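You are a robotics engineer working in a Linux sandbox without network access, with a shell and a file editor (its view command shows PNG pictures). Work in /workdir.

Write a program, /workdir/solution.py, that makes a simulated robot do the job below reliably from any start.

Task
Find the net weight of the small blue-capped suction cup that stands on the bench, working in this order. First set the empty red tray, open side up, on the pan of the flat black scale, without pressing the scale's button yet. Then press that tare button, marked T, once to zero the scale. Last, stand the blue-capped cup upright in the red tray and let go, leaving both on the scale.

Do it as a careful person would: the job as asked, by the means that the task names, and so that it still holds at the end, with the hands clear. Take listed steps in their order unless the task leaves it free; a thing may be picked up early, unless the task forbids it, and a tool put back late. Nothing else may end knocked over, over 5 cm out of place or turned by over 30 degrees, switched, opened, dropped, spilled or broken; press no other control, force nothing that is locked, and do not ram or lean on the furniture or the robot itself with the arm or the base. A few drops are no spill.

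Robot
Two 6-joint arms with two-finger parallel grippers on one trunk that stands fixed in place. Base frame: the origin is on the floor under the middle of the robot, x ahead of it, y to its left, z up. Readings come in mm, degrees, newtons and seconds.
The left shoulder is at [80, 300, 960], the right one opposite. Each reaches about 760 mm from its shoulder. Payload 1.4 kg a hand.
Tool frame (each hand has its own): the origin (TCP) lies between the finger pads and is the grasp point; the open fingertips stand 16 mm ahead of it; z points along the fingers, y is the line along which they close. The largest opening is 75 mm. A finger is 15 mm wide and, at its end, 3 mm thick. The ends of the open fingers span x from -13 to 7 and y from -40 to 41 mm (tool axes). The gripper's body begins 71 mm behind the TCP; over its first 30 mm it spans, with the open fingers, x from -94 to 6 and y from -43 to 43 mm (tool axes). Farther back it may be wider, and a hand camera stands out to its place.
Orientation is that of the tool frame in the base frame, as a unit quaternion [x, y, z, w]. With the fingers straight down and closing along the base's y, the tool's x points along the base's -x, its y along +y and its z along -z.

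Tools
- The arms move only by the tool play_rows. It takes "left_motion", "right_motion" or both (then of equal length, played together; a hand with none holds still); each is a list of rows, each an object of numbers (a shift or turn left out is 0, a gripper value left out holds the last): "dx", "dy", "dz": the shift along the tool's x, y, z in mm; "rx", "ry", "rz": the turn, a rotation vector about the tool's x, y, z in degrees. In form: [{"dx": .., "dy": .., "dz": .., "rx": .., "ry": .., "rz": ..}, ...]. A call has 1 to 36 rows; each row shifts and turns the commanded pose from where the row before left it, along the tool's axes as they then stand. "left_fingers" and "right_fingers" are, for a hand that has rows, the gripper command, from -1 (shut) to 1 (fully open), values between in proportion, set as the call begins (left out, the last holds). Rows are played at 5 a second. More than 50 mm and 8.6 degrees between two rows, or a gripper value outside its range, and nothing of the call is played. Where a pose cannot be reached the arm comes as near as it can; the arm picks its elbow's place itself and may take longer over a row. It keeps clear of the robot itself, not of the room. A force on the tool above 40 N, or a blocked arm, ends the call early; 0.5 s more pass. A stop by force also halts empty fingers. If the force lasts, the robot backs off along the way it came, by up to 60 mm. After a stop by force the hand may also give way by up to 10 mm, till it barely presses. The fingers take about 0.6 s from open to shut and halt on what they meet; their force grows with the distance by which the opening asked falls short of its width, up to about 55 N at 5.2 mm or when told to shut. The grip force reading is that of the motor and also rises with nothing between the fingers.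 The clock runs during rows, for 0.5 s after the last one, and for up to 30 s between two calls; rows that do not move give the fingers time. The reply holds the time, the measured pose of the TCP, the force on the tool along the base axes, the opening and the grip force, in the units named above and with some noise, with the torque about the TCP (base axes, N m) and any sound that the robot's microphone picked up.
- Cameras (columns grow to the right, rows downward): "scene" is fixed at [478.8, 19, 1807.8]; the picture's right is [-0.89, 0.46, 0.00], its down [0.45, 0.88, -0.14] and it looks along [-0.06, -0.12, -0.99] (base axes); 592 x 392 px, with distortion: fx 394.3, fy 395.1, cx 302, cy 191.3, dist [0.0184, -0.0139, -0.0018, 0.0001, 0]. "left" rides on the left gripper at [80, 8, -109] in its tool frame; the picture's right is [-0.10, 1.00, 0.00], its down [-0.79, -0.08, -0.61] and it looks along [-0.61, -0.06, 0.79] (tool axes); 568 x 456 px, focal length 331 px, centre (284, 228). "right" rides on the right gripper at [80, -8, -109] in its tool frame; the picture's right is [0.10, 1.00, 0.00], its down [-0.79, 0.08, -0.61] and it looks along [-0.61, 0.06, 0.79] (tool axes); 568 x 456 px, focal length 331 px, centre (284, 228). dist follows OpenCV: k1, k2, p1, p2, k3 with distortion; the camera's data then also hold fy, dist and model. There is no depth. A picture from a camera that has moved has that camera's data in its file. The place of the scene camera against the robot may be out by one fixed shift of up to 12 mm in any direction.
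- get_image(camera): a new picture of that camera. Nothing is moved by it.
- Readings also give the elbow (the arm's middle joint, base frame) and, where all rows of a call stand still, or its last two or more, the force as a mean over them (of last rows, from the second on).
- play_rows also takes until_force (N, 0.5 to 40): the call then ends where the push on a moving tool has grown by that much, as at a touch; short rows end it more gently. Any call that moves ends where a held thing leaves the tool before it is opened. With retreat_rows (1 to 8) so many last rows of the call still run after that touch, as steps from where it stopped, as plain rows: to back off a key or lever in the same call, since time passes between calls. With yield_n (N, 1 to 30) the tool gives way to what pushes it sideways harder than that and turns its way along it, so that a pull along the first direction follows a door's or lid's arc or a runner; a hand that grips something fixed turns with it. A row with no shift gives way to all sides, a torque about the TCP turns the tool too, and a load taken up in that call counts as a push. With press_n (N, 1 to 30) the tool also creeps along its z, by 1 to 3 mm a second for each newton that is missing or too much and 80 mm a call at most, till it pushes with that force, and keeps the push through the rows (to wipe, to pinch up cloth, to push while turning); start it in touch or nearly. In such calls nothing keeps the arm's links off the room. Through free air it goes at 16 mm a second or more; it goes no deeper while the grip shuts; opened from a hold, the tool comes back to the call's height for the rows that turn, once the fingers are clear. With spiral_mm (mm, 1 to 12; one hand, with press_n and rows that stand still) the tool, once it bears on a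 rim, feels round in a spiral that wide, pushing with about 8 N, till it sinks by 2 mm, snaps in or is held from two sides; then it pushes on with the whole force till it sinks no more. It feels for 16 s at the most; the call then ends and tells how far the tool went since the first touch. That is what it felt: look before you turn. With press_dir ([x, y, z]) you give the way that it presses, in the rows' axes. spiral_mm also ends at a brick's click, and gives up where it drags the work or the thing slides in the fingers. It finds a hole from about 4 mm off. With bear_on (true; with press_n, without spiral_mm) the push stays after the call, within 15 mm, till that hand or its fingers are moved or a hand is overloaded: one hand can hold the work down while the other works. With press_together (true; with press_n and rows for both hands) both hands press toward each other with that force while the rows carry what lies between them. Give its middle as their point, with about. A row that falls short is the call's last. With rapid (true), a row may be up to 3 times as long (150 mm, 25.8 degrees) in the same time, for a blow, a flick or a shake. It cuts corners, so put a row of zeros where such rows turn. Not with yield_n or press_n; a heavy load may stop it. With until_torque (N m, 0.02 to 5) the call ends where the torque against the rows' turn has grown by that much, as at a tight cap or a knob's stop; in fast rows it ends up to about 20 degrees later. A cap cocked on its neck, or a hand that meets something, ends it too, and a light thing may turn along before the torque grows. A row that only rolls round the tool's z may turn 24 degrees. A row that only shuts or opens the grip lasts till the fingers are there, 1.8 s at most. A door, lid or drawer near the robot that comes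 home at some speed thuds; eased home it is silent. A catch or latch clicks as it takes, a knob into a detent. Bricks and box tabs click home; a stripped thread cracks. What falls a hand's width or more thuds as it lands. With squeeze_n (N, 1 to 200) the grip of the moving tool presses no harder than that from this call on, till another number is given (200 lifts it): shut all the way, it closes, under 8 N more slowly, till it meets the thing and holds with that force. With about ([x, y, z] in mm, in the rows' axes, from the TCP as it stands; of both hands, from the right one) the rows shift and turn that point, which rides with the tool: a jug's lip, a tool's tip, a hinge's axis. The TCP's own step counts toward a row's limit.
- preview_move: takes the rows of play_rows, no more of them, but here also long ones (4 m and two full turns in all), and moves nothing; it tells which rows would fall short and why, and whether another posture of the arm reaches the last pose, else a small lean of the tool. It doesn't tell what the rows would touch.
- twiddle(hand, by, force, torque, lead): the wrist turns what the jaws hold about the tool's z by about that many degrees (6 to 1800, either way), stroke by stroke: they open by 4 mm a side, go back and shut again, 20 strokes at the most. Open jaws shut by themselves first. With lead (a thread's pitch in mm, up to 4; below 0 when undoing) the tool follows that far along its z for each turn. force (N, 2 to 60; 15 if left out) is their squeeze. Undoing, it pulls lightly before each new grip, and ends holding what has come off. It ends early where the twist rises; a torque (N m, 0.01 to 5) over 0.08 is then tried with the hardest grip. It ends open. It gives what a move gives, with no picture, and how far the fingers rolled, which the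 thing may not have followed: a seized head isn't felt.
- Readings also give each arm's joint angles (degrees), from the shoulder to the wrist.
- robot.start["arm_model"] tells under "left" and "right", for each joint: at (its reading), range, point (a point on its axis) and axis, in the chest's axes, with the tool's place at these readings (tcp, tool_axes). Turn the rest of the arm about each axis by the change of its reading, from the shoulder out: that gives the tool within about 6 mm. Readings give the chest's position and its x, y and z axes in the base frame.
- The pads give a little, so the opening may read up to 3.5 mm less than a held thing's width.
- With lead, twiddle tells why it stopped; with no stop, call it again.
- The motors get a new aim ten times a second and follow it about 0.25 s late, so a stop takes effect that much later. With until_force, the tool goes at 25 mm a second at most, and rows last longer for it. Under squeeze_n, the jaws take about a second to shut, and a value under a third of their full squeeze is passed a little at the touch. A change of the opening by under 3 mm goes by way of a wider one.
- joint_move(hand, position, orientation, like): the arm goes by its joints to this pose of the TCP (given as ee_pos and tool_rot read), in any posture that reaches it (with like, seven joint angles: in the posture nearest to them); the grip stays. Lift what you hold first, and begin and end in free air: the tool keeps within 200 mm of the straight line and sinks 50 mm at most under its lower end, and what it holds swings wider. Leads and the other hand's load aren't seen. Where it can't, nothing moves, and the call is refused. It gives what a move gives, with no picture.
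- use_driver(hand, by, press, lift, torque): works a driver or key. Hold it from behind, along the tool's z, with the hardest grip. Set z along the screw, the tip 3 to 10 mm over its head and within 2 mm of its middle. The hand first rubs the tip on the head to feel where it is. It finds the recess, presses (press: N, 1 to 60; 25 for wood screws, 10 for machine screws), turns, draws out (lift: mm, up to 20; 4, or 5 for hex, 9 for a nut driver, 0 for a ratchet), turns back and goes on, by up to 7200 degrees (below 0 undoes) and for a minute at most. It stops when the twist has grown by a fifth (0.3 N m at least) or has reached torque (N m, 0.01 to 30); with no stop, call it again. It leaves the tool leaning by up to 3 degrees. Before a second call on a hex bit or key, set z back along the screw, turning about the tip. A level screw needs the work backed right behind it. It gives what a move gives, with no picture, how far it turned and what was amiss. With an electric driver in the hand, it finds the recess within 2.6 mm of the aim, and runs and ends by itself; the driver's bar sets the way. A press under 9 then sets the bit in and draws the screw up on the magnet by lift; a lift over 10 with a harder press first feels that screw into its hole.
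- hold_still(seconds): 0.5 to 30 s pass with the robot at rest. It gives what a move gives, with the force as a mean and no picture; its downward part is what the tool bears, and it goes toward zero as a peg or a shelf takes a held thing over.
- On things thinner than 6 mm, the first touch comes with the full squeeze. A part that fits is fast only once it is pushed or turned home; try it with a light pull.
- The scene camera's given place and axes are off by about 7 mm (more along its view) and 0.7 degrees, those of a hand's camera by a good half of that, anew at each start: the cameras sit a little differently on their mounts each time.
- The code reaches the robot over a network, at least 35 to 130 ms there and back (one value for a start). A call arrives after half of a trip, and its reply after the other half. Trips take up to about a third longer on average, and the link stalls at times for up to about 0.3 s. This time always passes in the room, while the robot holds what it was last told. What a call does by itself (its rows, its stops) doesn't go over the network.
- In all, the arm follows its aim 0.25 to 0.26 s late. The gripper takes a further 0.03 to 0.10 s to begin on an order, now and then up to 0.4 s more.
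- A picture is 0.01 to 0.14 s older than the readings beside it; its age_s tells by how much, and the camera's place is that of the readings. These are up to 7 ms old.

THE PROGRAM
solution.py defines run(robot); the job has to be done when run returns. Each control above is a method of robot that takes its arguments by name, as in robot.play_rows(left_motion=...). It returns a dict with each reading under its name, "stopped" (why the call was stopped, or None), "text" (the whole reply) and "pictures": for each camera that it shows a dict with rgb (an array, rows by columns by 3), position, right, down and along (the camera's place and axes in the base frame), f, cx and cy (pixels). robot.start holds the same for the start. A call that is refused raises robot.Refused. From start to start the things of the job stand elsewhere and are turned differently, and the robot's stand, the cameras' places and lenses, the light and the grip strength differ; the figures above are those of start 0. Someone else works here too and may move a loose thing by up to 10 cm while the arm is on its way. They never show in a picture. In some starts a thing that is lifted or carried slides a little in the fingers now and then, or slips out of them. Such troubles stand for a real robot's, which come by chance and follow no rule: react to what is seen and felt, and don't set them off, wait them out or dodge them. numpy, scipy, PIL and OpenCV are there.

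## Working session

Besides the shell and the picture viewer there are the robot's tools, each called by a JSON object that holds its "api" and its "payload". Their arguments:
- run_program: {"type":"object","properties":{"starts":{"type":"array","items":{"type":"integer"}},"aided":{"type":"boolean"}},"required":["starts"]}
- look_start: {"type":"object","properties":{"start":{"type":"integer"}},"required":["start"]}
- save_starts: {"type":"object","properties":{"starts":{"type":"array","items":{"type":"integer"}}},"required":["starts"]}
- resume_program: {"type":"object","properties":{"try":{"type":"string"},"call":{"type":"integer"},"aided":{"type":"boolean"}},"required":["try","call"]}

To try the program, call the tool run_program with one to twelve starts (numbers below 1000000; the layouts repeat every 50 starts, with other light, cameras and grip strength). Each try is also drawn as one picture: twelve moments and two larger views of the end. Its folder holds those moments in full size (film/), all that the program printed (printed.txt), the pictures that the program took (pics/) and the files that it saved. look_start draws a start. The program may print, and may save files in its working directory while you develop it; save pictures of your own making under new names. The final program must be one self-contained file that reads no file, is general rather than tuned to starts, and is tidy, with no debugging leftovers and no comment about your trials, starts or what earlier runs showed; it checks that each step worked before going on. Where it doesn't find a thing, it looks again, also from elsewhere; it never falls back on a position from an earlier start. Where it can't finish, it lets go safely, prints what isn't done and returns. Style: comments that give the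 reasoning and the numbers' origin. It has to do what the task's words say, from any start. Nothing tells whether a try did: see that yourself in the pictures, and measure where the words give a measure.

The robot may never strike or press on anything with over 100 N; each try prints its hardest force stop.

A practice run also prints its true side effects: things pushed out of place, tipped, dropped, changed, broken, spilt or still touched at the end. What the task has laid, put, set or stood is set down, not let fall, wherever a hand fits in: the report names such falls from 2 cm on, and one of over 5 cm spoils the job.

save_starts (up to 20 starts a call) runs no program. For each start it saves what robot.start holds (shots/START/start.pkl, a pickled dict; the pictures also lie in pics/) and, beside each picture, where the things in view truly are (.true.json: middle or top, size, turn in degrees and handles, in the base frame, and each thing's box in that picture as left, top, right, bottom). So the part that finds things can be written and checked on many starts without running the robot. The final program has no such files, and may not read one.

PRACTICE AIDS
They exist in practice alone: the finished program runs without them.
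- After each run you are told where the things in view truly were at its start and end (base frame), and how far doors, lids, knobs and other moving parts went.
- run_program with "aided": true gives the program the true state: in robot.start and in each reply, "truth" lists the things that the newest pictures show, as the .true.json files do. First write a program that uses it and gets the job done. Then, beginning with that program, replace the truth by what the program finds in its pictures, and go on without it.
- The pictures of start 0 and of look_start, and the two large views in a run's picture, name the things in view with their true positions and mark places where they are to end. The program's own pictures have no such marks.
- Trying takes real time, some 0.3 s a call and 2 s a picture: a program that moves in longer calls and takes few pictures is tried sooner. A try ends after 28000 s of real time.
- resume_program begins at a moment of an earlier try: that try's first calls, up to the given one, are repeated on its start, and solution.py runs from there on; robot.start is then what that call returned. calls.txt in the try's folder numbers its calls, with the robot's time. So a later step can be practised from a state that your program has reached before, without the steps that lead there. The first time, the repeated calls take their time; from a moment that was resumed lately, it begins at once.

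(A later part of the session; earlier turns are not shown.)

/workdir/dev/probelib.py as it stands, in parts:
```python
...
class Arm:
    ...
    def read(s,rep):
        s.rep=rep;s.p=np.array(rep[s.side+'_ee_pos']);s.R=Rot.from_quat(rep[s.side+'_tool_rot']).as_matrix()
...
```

```bash
cd /workdir; cat > dev/tips.py <<'E'
exec(open('dev/kin.py').read())
import cv2
from PIL import Image
np.set_printoptions(suppress=True,linewidth=200,precision=2)
for side in ['left','right']:
    P=[];A=[]
    for s in range(40):
        d=pickle.load(open(f'shots/{s}/start.pkl','rb'));p=d['pictures'][side]
        R=Rot.from_quat(d[side+'_tool_rot']).as_matrix()
        P.append(R.T@(p['position']-d[side+'_ee_pos']));A.append(np.array([p['right'],p['down'],p['along']])@R)
    print(np.mean(P,0),np.std(P,0));print(np.round(np.mean(A,0),4).tolist(),np.std(A,0).max())
d=pickle.load(open(f'shots/22/start.pkl','rb'))
im=Image.fromarray(d['pictures']['right']['rgb'])
W=Image.new('RGB',(1600,800))
W.paste(im.crop((130,170,230,270)).resize((800,800),Image.NEAREST),(0,0));W.paste(im.crop((350,185,450,285)).resize((800,800),Image.NEAREST),(800,0));W.save('pics/a.png')
g=cv2.cvtColor(d['pictures']['right']['rgb'],cv2.COLOR_RGB2GRAY)
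m=(cv2.resize(g,None,fx=4,fy=4,interpolation=cv2.INTER_CUBIC)<105).astype(np.uint8);m[:175*4]=0
c=max(cv2.findContours(m,cv2.RETR_EXTERNAL,cv2.CHAIN_APPROX_NONE)[0],key=cv2.contourArea)
print(((cv2.approxPolyDP(c,3,True)[:,0]+.5)/4-.5).round(1).tolist())
E
python3 dev/tips.py
```

```text
[  80.13    7.83 -108.33] [0.33 0.33 0.71]
[[-0.0975, 0.9952, 0.0003], [-0.7871, -0.0769, -0.612], [-0.609, -0.0599, 0.7909]] 0.0013462966281517835
[  80.1    -7.85 -108.8 ] [0.27 0.28 0.29]
[[0.0976, 0.9952, 0.0001], [-0.7871, 0.0772, -0.612], [-0.6091, 0.0597, 0.7909]] 0.001281734073682443
[[-0.4, 376.4], [8.9, 375.9], [22.6, 387.9], [36.1, 403.6], [45.6, 412.4], [73.9, 449.1], [81.1, 451.9], [93.9, 452.6], [95.9, 455.4], [462.1, 455.4], [458.6, 445.1], [459.6, 443.4], [459.1, 439.1], [454.4, 425.4], [451.6, 423.9], [454.9, 423.1], [457.1, 418.9], [458.4, 413.4], [457.6, 408.9], [461.6, 396.4], [460.1, 394.6], [462.1, 391.1], [463.4, 383.1], [468.1, 374.1], [476.6, 370.1], [489.4, 369.4], [542.6, 372.4], [543.1, 368.1], [536.4, 357.4], [567.4, 327.9], [567.4, 290.1], [565.9, 291.9], [564.1, 291.1], [556.6, 296.4], [555.9, 300.6], [550.6, 303.9], [545.6, 310.6], [541.1, 314.1], [539.1, 318.6], [536.1, 320.4], [532.4, 326.4], [527.4, 330.4], [522.9, 338.4], [416.4, 238.9], [386.1, 198.1], [383.4, 197.4], [379.9, 198.4], [373.9, 214.9], [372.9, 224.6], [372.6, 273.6], [374.9, 358.1], [374.9, 407.9], [373.9, 408.9], [288.1, 404.4], [286.9, 402.9], [287.1, 387.1], [288.1, 383.4], [287.6, 369.1], [284.6, 365.1], [278.4, 361.6], [271.1, 359.9], [193.1, 355.6], [183.6, 354.1], [201.1, 249.1], [206.1, 207.4], [205.4, 184.1], [201.6, 181.6], [199.4, 181.6], [167.1, 219.9], [77.9, 289.9], [65.9, 301.4], [57.1, 312.1], [16.6, 371.9], [16.1, 375.1], [12.9, 373.4], [1.4, 372.4], [-0.4, 372.9]]
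```

View /workdir/pics/a.png

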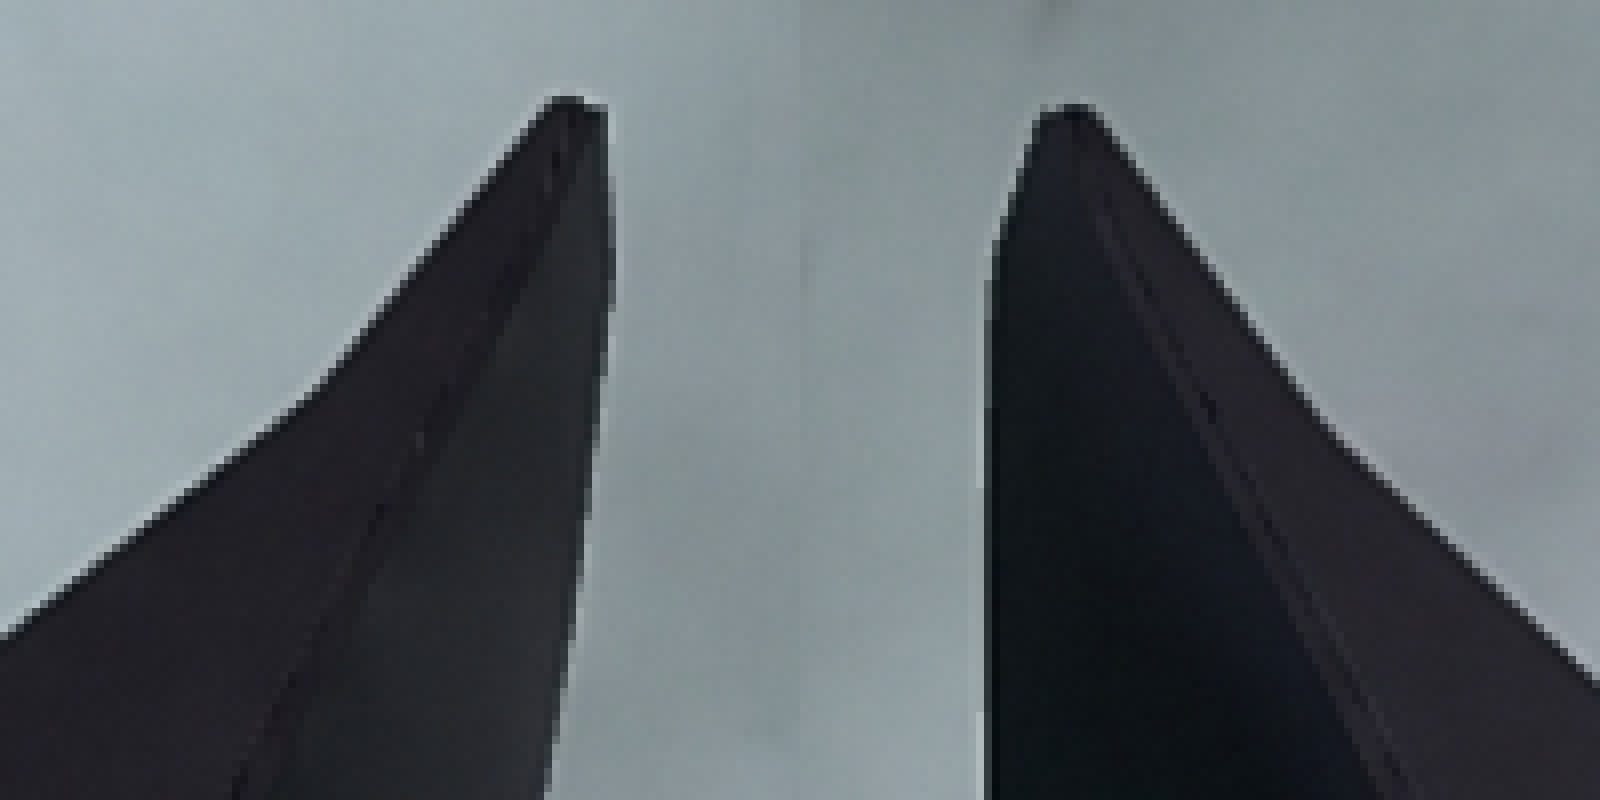

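```bash
cd /workdir; cat > dev/tips2.py <<'E'
exec(open('dev/kin.py').read())
import cv2
np.set_printoptions(suppress=True,linewidth=200,precision=2)
OUT=[[(-55,54.5),(-34.4,38.4),(-2.5,0.3),(3.9,1.5),(4.6,26),(0.5,60)],[(-10.6,60),(-10.2,20.6),(-3.5,1),(2.7,0.7),(33,41.5),(50,57.5)]]
def tip_scores(rgb,side):
    g=np.log(cv2.GaussianBlur(rgb.astype(np.float32).max(2),(0,0),1)+40)
    if side=='left':g=g[:,::-1]
    gx,gy=cv2.Sobel(g,cv2.CV_32F,1,0),cv2.Sobel(g,cv2.CV_32F,0,1)
    n=np.sqrt(np.hypot(gx,gy)+.1);gx/=n;gy/=n
    res=[]
    for o,c in zip(OUT,[(197,180),(377,196)]):
        o=np.array(o,float);S=0
        for a,b in zip(o,o[1:]):
            L=np.linalg.norm(b-a);nx,ny=(b-a)[1]/L,-(b-a)[0]/L
            for t in (np.arange(10)+.5)/10:
                p=tuple(c+a+t*(b-a))
                S=S+nx*cv2.getRectSubPix(gx,(81,81),p)+ny*cv2.getRectSubPix(gy,(81,81),p)
        S=cv2.resize(S/50,None,fx=5,fy=5,interpolation=cv2.INTER_CUBIC)
        _,v,_,l=cv2.minMaxLoc(S)
        res.append((*(np.array(c)+(np.array(l)-2)/5-40),v))
    return np.array(res)
al=[]
for side in ['right','left']:
    T=np.array([tip_scores(pickle.load(open(f'shots/{s}/start.pkl','rb'))['pictures'][side]['rgb'],side) for s in range(40)])
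    print(T.mean(0),T.std(0),T[:,:,2].min(0),(T[:,1]-T[:,0]).std(0));al.append(T)
    print((T[:,1]-T[:,0])[:,:2].T)
m=np.concatenate(al).mean(0)[:,:2]
A=np.array([[0.0976, 0.9952, 0.0001], [-0.7871, 0.0772, -0.612], [-0.6091, 0.0597, 0.7909]]);c=np.array([80.1,-7.85,-108.8])
for px,y in zip(m,(-38,38)):
    r=np.r_[(px-[283.5,227.5])/331.2,1]@A;print(px,c+r*(y-c[1])/r[1])
for run in ['003_start0','004_start17']:
  w=75
  for tag,cam,rep in pickle.load(open(f'runs/{run}/log.pkl','rb'))[:30]:
    w=rep.get('right_gripper_width',w)
    if 'right' in rep['pictures'] and w>74:print(tag,w,tip_scores(rep['pictures']['right']['rgb'],'right').ravel())
E
python3 dev/tips2.py
```

```text
[[195.82 181.16   0.85]
 [374.69 197.42   1.24]] [[8.69 7.9  0.29]
 [6.58 7.15 0.2 ]] [0.43 0.79] [10.53  3.83  0.32]
[[186.4 183.2 130.6 181.4 169.2 178.8 187.  175.  182.  180.4 172.2 187.  183.2 174.2 177.  184.2 181.  183.2 163.2 187.2 180.2 180.4 182.  200.2 173.2 176.8 170.2 181.  175.4 164.2 183.  185.
  190.  180.2 169.8 180.8 178.2 182.2 193.4 182.6]
 [ 17.   15.2  23.2  14.   16.2  15.8  18.   16.   14.4  18.4  14.6  16.   16.2  14.6  14.2  15.   15.6  15.6  22.4  16.4  16.2  14.6  15.8  16.6  16.8   9.8  24.6  16.2  10.6   5.6  14.8  30.
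   16.2  19.4  14.2  15.2  17.2  16.4  16.6  15. ]]
[[194.7  179.43   1.25]
 [373.5  195.59   1.22]] [[7.03 7.63 0.17]
 [5.27 7.05 0.21]] [0.89 0.74] [5.67 1.81 0.21]
[[169.  180.  192.  178.6 174.  177.8 186.4 179.  175.2 181.6 169.2 183.  187.  173.6 174.6 169.  174.2 189.6 182.2 183.8 172.6 180.6 183.4 181.8 182.  185.6 182.  179.8 176.6 186.  177.4 177.8
  185.8 171.2 175.6 170.8 176.6 174.8 175.6 176.2]
 [ 14.6  19.8  17.6  16.   16.4  15.8  17.2  15.8  13.8  15.2  16.6  17.2  16.   16.6  16.2  15.8  17.4  17.8  16.   20.2  15.   15.4  13.4  21.2  17.   16.   18.2  15.6  14.2  17.8  14.8  14.6
   16.8  13.2  17.   12.6  15.6  17.4  15.   13.6]]
[195.26 180.29] [  7.26 -38.    13.51]
[374.1 196.5] [ 8.26 38.   10.97]
scale 75.0 [191.2  179.4    1.43 377.6  196.6    1.6 ]
scale 75.0 [162.6  200.6    0.5  377.2  197.6    0.48]
cup 74.9 [191.2  179.6    1.38 377.6  196.8    1.64]
cup 74.9 [191.2  179.6    1.33 377.6  196.8    1.63]
cup 74.9 [191.2  179.8    1.46 377.6  197.2    1.77]
tray 74.9 [191.4  179.4    1.23 377.8  197.     1.7 ]
tray 74.9 [191.4  179.6    0.78 377.8  197.     1.62]
scale 75.0 [180.2  179.6    0.61 370.6  189.4    1.5 ]
tray 75.0 [187.8  173.6    1.08 370.6  189.4    1.52]
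tray 75.0 [187.8  173.6    1.09 370.6  189.4    1.53]
tray 75.0 [175.6  181.6    0.67 370.6  189.6    1.51]
```

```bash
cd /workdir; cat > dev/p1_base.py <<'E'
"""Net weight of the suction cup: tray onto the scale, tare, cup into the tray.

The scene camera (good to about 20 mm) tells where things are and checks each
step. The arm's readings are off by several degrees, so every grip and the
press are aimed with the hand's own camera, which sees the thing and the
fingertips together. Lengths are in mm, angles in degrees unless said otherwise.
"""
import itertools

import cv2
import numpy as np
from scipy.optimize import least_squares
from scipy.spatial.transform import Rotation

UP = np.array([0.0, 0.0, 1.0])

# ---- The bench and the things on it, as measured -------------------------
BENCH_Z = 820.0
BENCH_EDGE_X = 370.0

# Tray frame: origin in the middle of its underside, x along the short side.
TRAY_HALF = np.array([70.0, 100.0])
TRAY_HEIGHT = 28.0
TRAY_FLOOR = 4.0

# Scale frame: origin in the middle of its top, x from the display to the pan.
SCALE_HALF = np.array([110.0, 85.0])
SCALE_HEIGHT = 18.0
PAN = np.array([18.0, 0.0, 0.0])
BUTTON = np.array([-86.0, -55.0, 3.0])
DISPLAY_MIDDLE = np.array([-86.0, 0.0, 0.5])
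DISPLAY_HALF = np.array([13.0, 30.0])

# Cup frame: origin under the skirt, z up through the cap and its stud.
SKIRT_RADIUS = 18.0
CAP_RADIUS = 13.0
CAP_SPAN = (14.0, 30.0)
CUP_HEIGHT = 43.0


class Unfinished(Exception):
    """A step cannot be done; the text says why."""


# ---- Geometry ------------------------------------------------------------
def turn(x=0.0, y=0.0, z=0.0):
    """Rotation matrix of a rotation vector."""
    return Rotation.from_rotvec([x, y, z], degrees=True).as_matrix()


def unit(v):
    return v / np.linalg.norm(v, axis=-1, keepdims=True)


def wrap(angle, period=360.0):
    return (angle + period / 2) % period - period / 2


def bearing(v):
    return np.degrees(np.arctan2(v[..., 1], v[..., 0]))


def flat_distance(a, b):
    return np.linalg.norm(np.asarray(a)[..., :2] - np.asarray(b)[..., :2], axis=-1)


class Pose:
    """A frame: origin p, axes in the columns of R. `a @ b` chains two frames."""

    def __init__(self, p=(0, 0, 0), R=np.eye(3)):
        self.p, self.R = np.array(p, float), np.array(R, float)

    def __matmul__(self, other):
        return Pose(self.at(other.p), self.R @ other.R)

    def at(self, points):
        return np.asarray(points, float) @ self.R.T + self.p

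    def inverse(self):
        return Pose(-self.R.T @ self.p, self.R.T)

    def shifted(self, by):
        return Pose(self.p + by, self.R)

    def levelled(self, z):
        """The same place and heading, flat at height z."""
        return Pose([*self.p[:2], z], turn(z=self.yaw))

    @property
    def yaw(self):
        # From the y axis, which stays level when a hand leans forward.
        return wrap(bearing(self.R[:, 1]) - 90)

    @property
    def tilt(self):
        return np.degrees(np.arccos(np.clip(self.R[2, 2], -1, 1)))


def rounded_ring(half, radius, z, spacing=12.0):
    """Points round a level rectangle with rounded corners."""
    points = []
    for start, sign in zip((0, 90, 180, 270), ((1, 1), (-1, 1), (-1, -1), (1, -1))):
        a = np.radians(start + np.linspace(0, 90, 7))
        points += list((np.asarray(half) - radius) * sign + radius * np.c_[np.cos(a), np.sin(a)])
    ring = np.vstack([np.linspace(a, b, int(np.ceil(np.linalg.norm(b - a) / spacing - 1e-6)), endpoint=False)
                      for a, b in zip(points, points[1:] + points[:1])])
    return np.c_[ring, np.full(len(ring), z)]


def circle(radius, z):
    return rounded_ring((radius, radius), radius, z)


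def box_distance(frame, half, points):
    """Level distance of points from a frame's rectangle, below 0 inside it."""
    over = np.abs((np.asarray(points) - frame.p) @ turn(z=frame.yaw))[..., :2] - half
    return np.linalg.norm(np.maximum(over, 0), axis=-1) + np.minimum(over.max(axis=-1), 0)


E
cat > dev/p2_vision.py <<'E'
# ---- Pictures ------------------------------------------------------------
class View:
    """A picture with its camera. `hidden` marks the pixels that tell nothing."""

    def __init__(self, picture):
        self.rgb = np.asarray(picture["rgb"], np.float32)
        self.position = np.array(picture["position"], float)
        self.axes = np.array([picture[k] for k in ("right", "down", "along")], float)
        self.focal = np.array([picture["f"], picture.get("fy", picture["f"])], float)
        self.centre = np.array([picture["cx"], picture["cy"]]) - 0.5
        self.dist = np.array(picture.get("dist", np.zeros(5)), float)
        self.hidden = np.ones(self.rgb.shape[:2], np.uint8)
        self.hidden[3:-3, 3:-3] = 0

    def depth(self, points):
        return (points - self.position) @ self.axes[2]

    def project(self, points):
        local = (np.asarray(points) - self.position) @ self.axes.T
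        x, y = np.moveaxis(local[..., :2] / np.maximum(local[..., 2:], 1.0), -1, 0)
        k1, k2, p1, p2, k3 = self.dist
        r2 = np.minimum(x * x + y * y, 2.0)  # the lens model folds over far outside the picture
        gain = 1 + r2 * (k1 + r2 * (k2 + r2 * k3))
        return np.stack([x * gain + 2 * p1 * x * y + p2 * (r2 + 2 * x * x),
                         y * gain + 2 * p2 * x * y + p1 * (r2 + 2 * y * y)], -1) * self.focal + self.centre

    def rays(self, pixels):
        seen = (np.asarray(pixels, float).reshape(-1, 1, 2) - self.centre) / self.focal
        ideal = cv2.undistortPoints(seen, np.eye(3), self.dist)[:, 0]
        return unit(np.c_[ideal, np.ones(len(ideal))] @ self.axes)

    def on_level(self, pixels, z):
        rays = self.rays(pixels)
        return self.position + rays * (z - self.position[2]) / np.minimum(rays[:, 2:], -1e-3)

    def outline(self, points):
        """Pixels round the convex hull of the points that lie ahead of the camera."""
        pixels = self.project(points[self.depth(points) > 12])
        if len(pixels) < 3:
            return np.array([[-9.0, -9.0], [-8.0, -9.0], [-8.0, -8.0]])
        return pixels[cv2.convexHull(pixels.astype(np.float32), returnPoints=False)[:, 0]]

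    def silhouette(self, points):
        mask = np.zeros_like(self.hidden)
        return cv2.fillPoly(mask, [np.round(self.outline(points) * 8).astype(np.int32)], 1, shift=3)


def sample(image, pixels, outside=0.0):
    """Values of an image at pixels (any shape, last axis column and row)."""
    grid = np.asarray(pixels, np.float32)
    flat = grid.reshape(-1, grid.shape[-2], 2)
    values = cv2.remap(image.astype(np.float32), flat, None, cv2.INTER_LINEAR, borderValue=(outside,) * 3)
    return values.reshape(grid.shape[:-1] + image.shape[2:])


def blobs(mask, least):
    """The connected parts of a mask with at least so many pixels, largest first."""
    count, labels, stats, _ = cv2.connectedComponentsWithStats(mask.astype(np.uint8))
    order = sorted(range(1, count), key=lambda i: -stats[i, cv2.CC_STAT_AREA])
    return [(labels == i).astype(np.uint8) for i in order if stats[i, cv2.CC_STAT_AREA] >= least]


def contour(mask):
    return max(cv2.findContours(mask, cv2.RETR_EXTERNAL, cv2.CHAIN_APPROX_NONE)[0], key=len)[:, 0]


def centroid(mask):
    return np.argwhere(mask).mean(axis=0)[::-1]


def snap_to_edge(image, points, normals, span=3.0):
    """Slide points along their normals to where the image falls most steeply."""
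    steps = np.arange(-span, span + 0.1, 0.5)
    fall = -np.diff(sample(image, points[:, None] + steps[:, None] * normals[:, None]), axis=1)
    weight = np.maximum(fall - 0.5 * fall.max(axis=1, keepdims=True), 1e-6)
    return points + normals * (weight @ (steps[1:] - 0.25) / weight.sum(axis=1))[:, None]


def edge_points(view, mask, strength):
    """Up to 250 points of a blob's edge, to a fraction of a pixel, where nothing hides it."""
    points = contour(mask).astype(float)
    along = unit(np.roll(points, -3, 0) - np.roll(points, 3, 0) + 1e-6)
    normals = np.c_[-along[:, 1], along[:, 0]]
    free = np.flatnonzero(sample(cv2.dilate(view.hidden, np.ones((5, 5))), points) == 0)
    free = free[::len(free) // 250 + 1]
    return snap_to_edge(strength, points[free], normals[free]) if len(free) else points[:0]


def red_parts(view):
    """Mask and strength of the tray's red; wood and floor are yellower and paler."""
    r, g, b = np.moveaxis(cv2.GaussianBlur(view.rgb, (0, 0), 0.7), -1, 0)
    return (r - g - np.abs(g - b) > 0.2 * r + 8) & (view.hidden == 0), r - g


def blue_parts(view):
    """Mask and strength of the cap's blue; the drawers' blue is greener and duller."""
    r, g, b = np.moveaxis(cv2.GaussianBlur(view.rgb, (0, 0), 0.7), -1, 0)
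    return (b - r > 0.3 * b + 12) & (b - g > 0.17 * b + 5) & (view.hidden == 0), b - r


def outside_by(outline, pixels):
    """Distance of pixels from a convex outline, below 0 inside it."""
    along = unit(np.roll(outline, -1, 0) - outline + 1e-9)
    normals = np.c_[along[:, 1], -along[:, 0]]
    return (pixels @ normals.T - (outline * normals).sum(axis=1)).max(axis=1)


def fit_pose(misfit, guess, pivot, tilt_sd, height_sd):
    """The pose near `guess` that makes misfit(pose), in pixels, least.

    Place and heading are free. Tilt (about the pivot) and height are held to
    the guess as far as their spreads say, which settles what a partial view
    leaves open. Returns the pose and its misfit.
    """
    def pose_of(v):
        tilt = turn(v[3], v[4], 0)
        return Pose(pivot + tilt @ (guess.p + v[:3] - pivot), tilt @ guess.R @ turn(z=v[5]))

    # Neighbouring edge points share their errors: all count as 16 good ones.
    weight = min(1.0, 4 / np.sqrt(len(misfit(guess)))) / 0.5
    spreads = np.array([500, 500, height_sd, tilt_sd, tilt_sd, 500])

    def residuals(v, soft):
        error = misfit(pose_of(v))
        return np.r_[weight * np.sign(error) * soft * np.sqrt(np.log1p((error / soft) ** 2)),
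                     v / spreads * max(1.0, soft / 2)]

    v = np.zeros(6)
    for soft in (30.0, 5.0, 1.0):  # misfits beyond so many pixels count less and less
        v = least_squares(residuals, v, args=(soft,), x_scale=[3, 3, 3, 1, 1, 1], ftol=1e-4, max_nfev=30).x
    return pose_of(v), misfit(pose_of(v))


def fit_outline(view, edge, shape, guess, pivot, tilt_sd, height_sd):
    return fit_pose(lambda pose: outside_by(view.outline(pose.at(shape)), edge), guess, pivot, tilt_sd, height_sd)


def display_corners(view):
    """Each pale four-sided patch on a dark ground: its corners, in the picture's clockwise order."""
    green = cv2.GaussianBlur(view.rgb[..., 1], (0, 0), 0.7)
    found = []
    for level in range(70, 240, 20):
        for blob in blobs(green > level, 200):
            edge = contour(blob)
            hull = cv2.convexHull(edge)
            quad = cv2.approxPolyDP(hull, 0.03 * cv2.arcLength(hull, True), True)[:, 0].astype(float)
            if len(quad) != 4 or view.hidden[edge[:, 1], edge[:, 0]].any() or blob.sum() < 0.55 * cv2.contourArea(hull):
                continue
            for _ in range(2):
                lines = []
                for a, b in zip(quad, np.roll(quad, -1, 0)):
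                    normals = np.tile(unit(b - a)[::-1] * (1, -1), (20, 1))
                    points = snap_to_edge(green, a + np.linspace(0.12, 0.88, 20)[:, None] * (b - a), normals)
                    dx, dy, x, y = cv2.fitLine(points.astype(np.float32), cv2.DIST_HUBER, 0.3, 0.01, 0.01)[:, 0]
                    lines.append([dy, -dx, dx * y - dy * x])
                meet = np.cross(np.roll(lines, 1, 0), lines).astype(float)
                quad = meet[:, :2] / (meet[:, 2:] + 1e-9)
            if all(np.linalg.norm(quad.mean(axis=0) - other.mean(axis=0)) > 1 for other in found):
                found.append(quad)
    return found


E
cat > dev/cal1.py <<'E'
exec(open('dev/p1_base.py').read());exec(open('dev/p2_vision.py').read())
import pickle,json
from PIL import Image
np.set_printoptions(suppress=True,linewidth=200,precision=2)
L=pickle.load(open('runs/003_start0/log.pkl','rb'))+pickle.load(open('runs/004_start17/log.pkl','rb'))[:4]
pics=[(t,r) for t,c,r in L if r['pictures'] and t in('scale','button')]
out=[]
for t,r in pics:
    v=View(r['pictures']['right'])
    sc=[x for x in r['truth'] if x['name']=='check scale'][0]['centre'];S=Pose([sc[0],sc[1],838])
    qs=display_corners(v);c=v.project(S.at(DISPLAY_MIDDLE));q=min(qs,key=lambda q:np.linalg.norm(q.mean(0)-c))
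    D=DISPLAY_MIDDLE+np.array([[-1,-1,0],[-1,1,0],[1,1,0],[1,-1,0]])*[*DISPLAY_HALF,0]
    pr=v.project(S.at(D));q=min((np.roll(q,k,0) for k in range(4)),key=lambda q:np.abs(q-q.mean(0)-pr+pr.mean(0)).sum())
    P,e=fit_pose(lambda P:(v.project(P.at(D))-q).ravel(),S,v.position,4,6)
    print(len(qs),P.p-S.p,P.tilt,e)
    # outline
    if t=='scale':
        ring=rounded_ring(SCALE_HALF,20,-2,5);g=cv2.GaussianBlur(v.rgb[...,1],(0,0),1.)
        for span in (15,8,4,3):
            px=v.project(P.at(ring));al=unit(np.roll(px,-1,0)-np.roll(px,1,0));n=np.c_[al[:,1],-al[:,0]];n*=np.sign(((px-px.mean(0))*n).sum(1))[:,None]
            ed=snap_to_edge(-g,px,n,span);ok=(ring[:,0]>-95)
            P,e=fit_outline(v,ed[ok],ring,P,v.position,40,60)
        print('outline',P.p-S.p,P.tilt,P.yaw,np.median(np.abs(e)))
        I=P.inverse();o=I.at(v.position);d=v.rays(q)@I.R.T;print(o+d*(0.5-o[2])/d[:,2:])
    xs,ys=np.meshgrid(np.arange(120,-120,-.4),np.arange(100,-100,-.4),indexing='ij')
    out.append(sample(v.rgb,v.project(P.at(np.stack([xs,ys,0*xs],-1)))))
Image.fromarray(np.hstack([out[0],out[1],out[4]]).astype(np.uint8)).save('pics/a.png')
E
python3 dev/cal1.py
```

```text
12 [-4.31  6.41 -8.5 ] 2.285830429791951 [-0.27 -0.7  32.41  0.42 -0.09 -2.82  0.38  0.62]
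outline [-3.54  6.11 -1.78] 3.055524883182607 -0.415511701039037 0.08413958913115493
[[-100.64  -30.16    0.5 ]
 [-100.68    7.55    0.5 ]
 [ -76.04   28.73    0.5 ]
 [ -76.06  -30.36    0.5 ]]
3 [-4.75  3.21 -8.14] 8.831183192842103 [-0.02 -0.55 -0.07 -0.28 -2.07  0.32  0.88  0.64]
outline [ -5.19 -12.13  -2.45] 18.98495658719829 -6.3696804704077294 0.9547427071885295
[[ -96.92  -20.33    0.5 ]
 [-104.91   37.48    0.5 ]
 [ -82.22   39.36    0.5 ]
 [ -71.62  -19.44    0.5 ]]
11 [-0.25  3.75  0.95] 3.0161886196526315 [-0.01  0.15  0.22 -7.82 -4.11  0.06  0.   -0.07]
7 [-1.95  5.55 -2.55] 5.950475747848303 [-0.25 -0.03  0.25 -0.25 -0.61  0.24  0.61  0.06]
7 [-4.13 -5.47 -7.83] 3.763166294258171 [ 0.08 -0.33 -0.06 -0.38 -0.43  0.37  0.4   0.37]
outline [-0.63 -5.81 -4.97] 0.9174019363543002 -0.6056308272879676 0.10896857584060626
[[-100.88  -29.95    0.5 ]
 [-100.79   30.75    0.5 ]
 [ -76.21   30.75    0.5 ]
 [ -76.19  -30.07    0.5 ]]
```

View /workdir/pics/a.png

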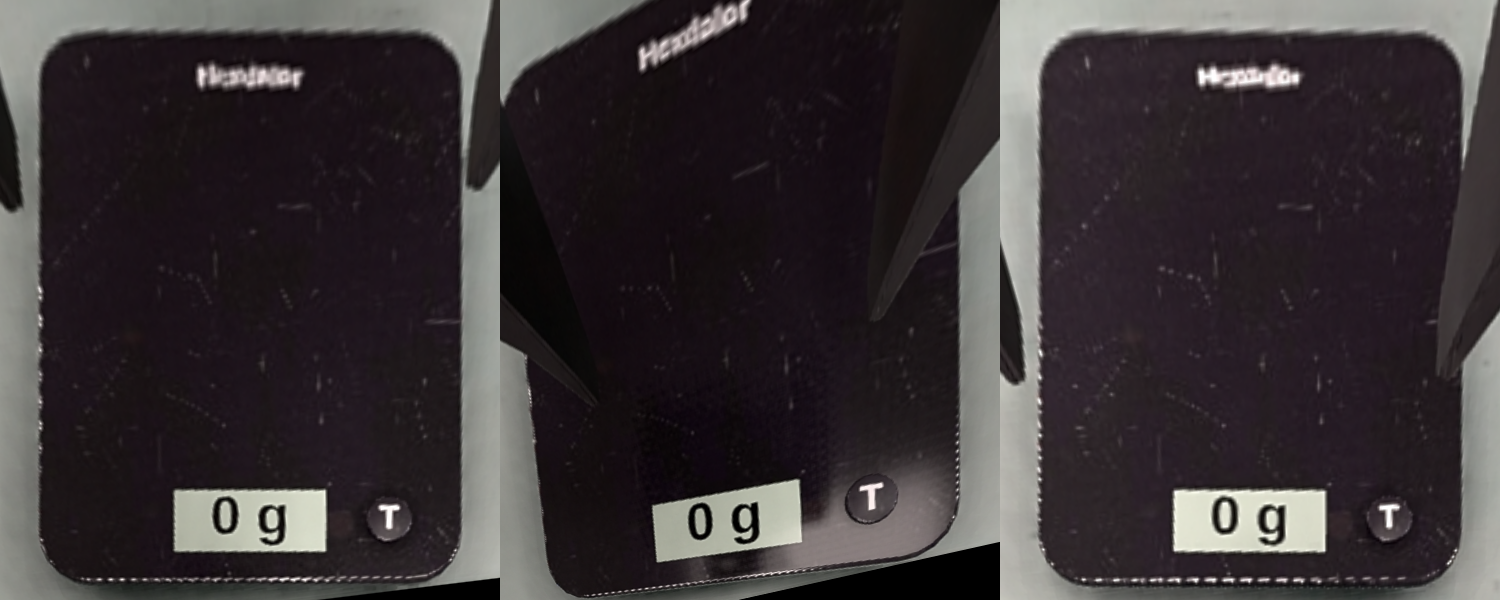

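```bash
cd /workdir; sed -i 's/DISPLAY_MIDDLE = .*/DISPLAY_MIDDLE = np.array([-88.0, 0.0, 0.5])/; s/DISPLAY_HALF = .*/DISPLAY_HALF = np.array([12.2, 30.2])/' dev/p1_base.py
cat > dev/p3_handcam.py <<'E'
class HandCamera:
    """A hand's camera, whose seat on its mount is found from the open fingertips."""

    # The right camera as drawn, in tool axes; the left one is its mirror image.
    PLACE = np.array([80.1, -7.85, -108.8])
    AXES = np.array([[0.0976, 0.9952, 0.0], [-0.7871, 0.0772, -0.612], [-0.6091, 0.0597, 0.7909]])
    # The open fingertips' near corners: in tool axes, in that camera's picture,
    # and each finger's outline round that pixel.
    TIPS = np.array([[5.8, -38.6, 16.0], [5.3, 39.9, 16.0]])
    TIP_PIXELS = np.array([[195.0, 180.0], [374.0, 196.0]])
    TIP_OUTLINES = np.array([[(-55, 54.5), (-34.4, 38.4), (-2.5, 0.3), (3.9, 1.5), (4.6, 26), (0.5, 60)],
                             [(-10.6, 60), (-10.2, 20.6), (-3.5, 1), (2.7, 0.7), (33, 41.5), (50, 57.5)]])
    CLEAR_TIP = 0.7  # a finger before the pale bench scores over 1, clutter under 0.6

    def __init__(self, side):
        self.mirror = np.array([1, -1 if side == "left" else 1, 1])
        self.tip_pixels = self.TIP_PIXELS.copy()
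        self.tip_scores = np.full(2, self.CLEAR_TIP)
        self.place = self.PLACE

    @property
    def seated(self):
        return self.tip_scores.min() > self.CLEAR_TIP

    def find_seat(self, view):
        """Keep the clearest sight of each open fingertip, and put the camera where it sees both so."""
        grey = np.log(cv2.GaussianBlur(view.rgb.max(axis=2), (0, 0), 1) + 40)[:, ::self.mirror[1]]
        slopes = [cv2.Sobel(grey, cv2.CV_32F, 1, 0), cv2.Sobel(grey, cv2.CV_32F, 0, 1)]
        slopes = [s / np.sqrt(np.hypot(*slopes) + 0.1) for s in slopes]
        for i, (pixel, outline) in enumerate(zip(self.TIP_PIXELS, self.TIP_OUTLINES)):
            sides = []
            for a, b in zip(outline, outline[1:]):
                dx, dy = unit(b - a).astype(np.float32)
                outward = dy * slopes[0] - dx * slopes[1]
                sides.append(np.mean([cv2.getRectSubPix(outward, (71, 71), tuple(pixel + a + t * (b - a)))
                                      for t in np.linspace(0.05, 0.95, 10)], axis=0))
            score = (np.mean(sides, axis=0) + np.min(sides, axis=0)) / 2
            _, best, _, at = cv2.minMaxLoc(cv2.resize(score, None, fx=5, fy=5, interpolation=cv2.INTER_CUBIC))
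            if best > self.tip_scores[i]:
                self.tip_scores[i], self.tip_pixels[i] = best, pixel + (np.array(at) - 2) / 5 - 35
        if self.seated:
            rays = unit(np.c_[(self.tip_pixels - view.centre) / view.focal, [1, 1]] @ self.AXES)
            across = [np.eye(3) - np.outer(ray, ray) for ray in rays]
            self.place = np.linalg.solve(sum(across), sum(a @ tip for a, tip in zip(across, self.TIPS)))

    def view(self, picture, tool, opening):
        """The picture in the frame of the arm's readings, with the gripper masked out."""
        view = View(picture)
        if opening > 74.5:
            self.find_seat(view)
        view.position = tool.at(self.place * self.mirror)
        view.axes = (self.AXES * self.mirror * [[self.mirror[1]], [1], [1]]) @ tool.R.T
        half = opening / 2
        parts = [list(itertools.product((-94, 7), (-75, 75), (-56, -95)))]
        for s in (-1, 1):  # each finger is a wedge: z, forward edge and thickness at three heights
            parts.append([(x, s * (half + y), z) for z, front, thick in ((16, -6, 3), (-10, -26, 11), (-56, -60, 27))
                          for x in (front, 7) for y in (0, thick)])
        for part in parts:
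            view.hidden |= cv2.dilate(view.silhouette(tool.at(part)), np.ones((7, 7)))
        return view


E
cat > dev/common.py <<'E'
import glob,pickle,json,time
for f in sorted(glob.glob('dev/p[0-9]_*.py')):exec(open(f).read())
from PIL import Image
np.set_printoptions(suppress=True,linewidth=200,precision=2)
def toolpose(rep,side):return Pose(rep[side+'_ee_pos'],Rotation.from_quat(rep[side+'_tool_rot']).as_matrix())
def start(s):return pickle.load(open(f'shots/{s}/start.pkl','rb'))
def truths(s):
    return [t for c in ['scene','left','right'] for t in json.load(open(f'shots/{s}/pics/000_{c}.true.json'))['things']]
def tpose(tr,name):
    n={'tray':'red hold tray','cup':'blue-capped suction cup','scale':'check scale'}[name]
    for t in tr:
        if t['name']==n and 'centre' in t:
            if name=='scale':return Pose([*t['centre'][:2],838],turn(z=t['yaw']+90))
            return Pose([*t['centre'][:2],t['foot_top_z'][0]],turn(z=t['yaw']))
def probeviews(run,s):
    last=start(s);cams={k:HandCamera(k) for k in('left','right')}
    L=pickle.load(open(f'runs/{run}/log.pkl','rb'))
    for _ in range(2):
        out=[]
        for tag,c,rep in L:
            if 'time' in rep:last=rep
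            if c in cams and c in rep['pictures']:
                T=toolpose(last,c);out.append((tag,c,cams[c].view(rep['pictures'][c],T,last[c+'_gripper_width']),T,rep['truth']))
    print({k:(c.place,c.tip_scores) for k,c in cams.items()})
    return out
def draw(v,polys=(),pts=(),k=1):
    im=cv2.resize(v.rgb.astype(np.uint8),None,fx=k,fy=k,interpolation=cv2.INTER_CUBIC)
    cv2.drawContours(im,[c*k for c in cv2.findContours(1-v.hidden,cv2.RETR_LIST,cv2.CHAIN_APPROX_NONE)[0]],-1,(255,0,255),1)
    for p in polys:cv2.polylines(im,[np.round(((p+.5)*k-.5)*8).astype(np.int32)],True,(0,255,0),1,cv2.LINE_AA,3)
    for p in pts:cv2.circle(im,tuple(np.round((p+.5)*k-.5).astype(int)),1,(255,255,0),-1)
    return im
def tile(ims,out,cols=3):
    h=max(i.shape[0] for i in ims);w=max(i.shape[1] for i in ims)
    W=np.zeros((h*((len(ims)+cols-1)//cols),w*cols,3),np.uint8)
    for i,im in enumerate(ims):W[i//cols*h:i//cols*h+im.shape[0],i%cols*w:i%cols*w+im.shape[1]]=im
    Image.fromarray(W).save(out)
E
cat > dev/cal2.py <<'E'
exec(open('dev/common.py').read())
V=probeviews('003_start0',0)+probeviews('004_start17',17)
def trayshape(x):return np.vstack([rounded_ring(TRAY_HALF,x[0],28,20),rounded_ring(TRAY_HALF,x[0],x[1],20),rounded_ring(TRAY_HALF-x[2],x[3],x[4],20)])
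def capshape(x):return np.vstack([circle(x[0]-x[3],x[1]),circle(x[0],x[1]+x[3]),circle(x[0],x[2]-x[3]),circle(x[0]-x[3],x[2])])
for name,shape,x0,parts in [('tray',trayshape,[16,26,8,12,1],red_parts),('cup',capshape,[13,14,30,1.5],blue_parts)]:
    D=[]
    for tag,c,v,T,tr in V:
        G=tpose(tr,name)
        if G is None or (name=='tray' and tag in('gripped','lifted')) or tag=='lower':continue
        m,st=parts(v);B=[b for b in blobs(m,300) if (b*v.silhouette(G.at(shape(x0)))).sum()>.3*b.sum()]
        if not B or (name=='tray' and B[0].sum()<9000):continue
        e=edge_points(v,B[0],st)
        if len(e)<50:continue
        if name=='cup':
            e=e[outside_by(cv2.convexHull(e.astype(np.float32))[:,0].astype(float),e)>-1]
        t=time.time();P,r=fit_outline(v,e,shape(x0),G,T.p,4,6)
        print(name,tag,c,len(e),'dp',P.p-G.p,'tilt',np.degrees(P.R[:2,2]),'yaw %.1f'%wrap(P.yaw-G.yaw),'res',np.percentile(np.abs(r),[50,90]),'tcp err',(G@P.inverse()).at(T.p)-T.p,'%.2fs'%(time.time()-t))
        D.append((v,e,P,G,T))
    def res(z):
        x=z[:len(x0)].copy();o=[]
        for (v,e,P,G,T),w in zip(D,z[len(x0):].reshape(-1,6)):
            Q=P@Pose(w[:3],turn(*w[3:]));o+=[outside_by(v.outline(Q.at(shape(x))),e),w*.02,[(Q.p[2]-G.p[2])*.05]]
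        return np.concatenate(o)
    D=D[:12]
    z=least_squares(res,np.r_[x0,np.zeros(6*len(D))],loss='cauchy',f_scale=.5,max_nfev=15).x
    print(z[:len(x0)],np.median(np.abs(res(z))))
    ims=[draw(v,[v.outline(P.at(shape(x0)))]+([v.project(P.at(circle(18,0))),v.project(P.at(circle(4,43)))] if name=='cup' else []),e if name=='tray' else [],1 if name=='tray' else 3) for v,e,P,G,T in D]
    if name=='cup':
        ims=[cv2.getRectSubPix(im,(420,420),tuple(e.mean(0)*3)) for im,(v,e,*_) in zip(ims,D)][:8]
        tile(ims,f'pics/b.png',4)
    else:tile(ims[1::2],f'pics/a.png')
E
python3 dev/cal2.py
```

```text
{'left': (array([  83.62,  -11.29, -115.59]), array([0.91, 1.24])), 'right': (array([  77.  ,   -7.52, -103.71]), array([1.4 , 1.71]))}
{'left': (array([  71.68,   -7.79, -104.94]), array([1.07, 1.47])), 'right': (array([  76.79,   -5.25, -108.54]), array([0.92, 1.44]))}
tray cup right 201 dp [-14.53  -4.86  -3.23] tilt [ 3.6  -0.69] yaw -0.2 res [0.16 0.64] tcp err [ 6.06  5.81 -6.11] 0.02s
tray cup right 192 dp [-10.57  -5.86  -5.32] tilt [ 3.3  -0.87] yaw -0.3 res [0.2  0.87] tcp err [ 5.68  6.25 -3.01] 0.02s
tray tray right 227 dp [-11.3   -5.32   1.53] tilt [ 2.65 -1.1 ] yaw -0.3 res [0.05 0.19] tcp err [ 4.76  7.82 -3.03] 0.02s
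tray tray right 216 dp [-6.65 -7.96  4.51] tilt [ 2.89 -0.72] yaw -0.1 res [0.14 0.67] tcp err [ 2.66  9.05 -2.52] 0.02s
tray closed right 174 dp [-16.33  -3.57   0.96] tilt [ 3.62 -0.88] yaw -0.4 res [0.17 0.46] tcp err [ 6.41  4.94 -8.79] 0.02s
tray half right 202 dp [-14.06  -6.61   1.21] tilt [ 4.08 -1.53] yaw -0.5 res [0.22 0.85] tcp err [ 2.67  9.73 -9.35] 0.02s
tray tray right 227 dp [-1.08 -2.64  3.22] tilt [0.78 0.45] yaw -0.6 res [0.24 0.8 ] tcp err [ 0.76  1.22 -4.82] 0.02s
tray tray right 227 dp [ 0.28 -1.69  2.37] tilt [0.4  0.22] yaw -0.6 res [0.24 0.73] tcp err [ 0.08  0.73 -3.19] 0.02s
tray tray right 220 dp [ 1.47 -0.6   1.83] tilt [0.35 0.05] yaw -0.4 res [0.27 0.8 ] tcp err [-1.11  0.49 -1.96] 0.02s
tray tray right 220 dp [ 2.87 -1.93  2.34] tilt [ 0.11 -0.27] yaw -0.5 res [0.26 0.86] tcp err [-2.19  2.41 -1.86] 0.02s
tray tray right 217 dp [24.68  4.97 -8.06] tilt [-5.86 -2.21] yaw 0.2 res [0.53 4.98] tcp err [-21.45  -3.67  11.1 ] 0.03s
tray over right 232 dp [-8.65 -6.97  7.98] tilt [3.21 0.66] yaw 0.7 res [ 0.46 46.77] tcp err [ 3.5   6.15 -9.06] 0.03s
tray released right 188 dp [ 94.67  46.57 -60.34] tilt [-7.74 20.01] yaw -19.7 res [ 4.88 41.73] tcp err [ -9.72 -79.22 -10.53] 0.04s
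tray scale right 131 dp [-1.1  -3.67  1.23] tilt [0.17 0.02] yaw -0.9 res [0.12 0.47] tcp err [ 2.66  1.19 -1.74] 0.02s
tray scale right 127 dp [-5.18  1.35  1.12] tilt [-0.  -0.1] yaw -1.0 res [0.09 0.53] tcp err [ 4.19 -6.12 -1.2 ] 0.02s
[18.7  25.38  7.27 15.93  5.28] 0.13088008861103617
cup cup right 146 dp [-12.98  -4.54  10.04] tilt [ 0.24 -2.77] yaw -0.4 res [0.16 0.32] tcp err [ 12.36  10.93 -10.37] 0.03s
cup cup right 93 dp [-11.75   2.91   5.79] tilt [-1.93 -1.52] yaw 13.3 res [0.16 0.41] tcp err [24.71 -3.71 -7.16] 0.03s
cup cup right 170 dp [-14.44  -0.77  -5.3 ] tilt [-0.26 -1.16] yaw 7.3 res [0.19 0.69] tcp err [22.78  7.13  4.29] 0.03s
cup closed right 79 dp [-15.07   2.17  10.63] tilt [-0.44  0.45] yaw -0.8 res [0.12 0.25] tcp err [ 16.01  -3.36 -10.48] 0.02s
cup lifted left 75 dp [-1.66  9.58 15.41] tilt [-1.73  4.7 ] yaw -5.3 res [0.07 0.26] tcp err [ -5.07 -24.01  -4.16] 0.03s
cup over left 77 dp [-1.46 10.13 15.81] tilt [-1.65  5.35] yaw -0.6 res [0.06 0.21] tcp err [  4.   -22.79  -3.29] 0.02s
cup gripped left 72 dp [-1.4  10.3  15.51] tilt [-0.97  4.76] yaw -3.2 res [0.08 0.27] tcp err [ -3.28 -23.61  -4.08] 0.03s
cup lifted left 70 dp [-1.17 10.35 15.09] tilt [-1.19  4.96] yaw -3.3 res [0.08 0.28] tcp err [ -3.09 -24.24  -3.15] 0.03s
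cup released right 47 dp [-4.89  0.11  8.73] tilt [-3.88  2.71] yaw -0.7 res [0.44 4.45] tcp err [11.65 -5.45 -4.67] 0.03s
cup scale right 75 dp [-10.71  -7.74  13.03] tilt [-3.57 -2.73] yaw 1.0 res [0.12 0.34] tcp err [19.78 16.83 -4.17] 0.02s
[13.   21.98 35.68  0.  ] 0.07808288496113391
```

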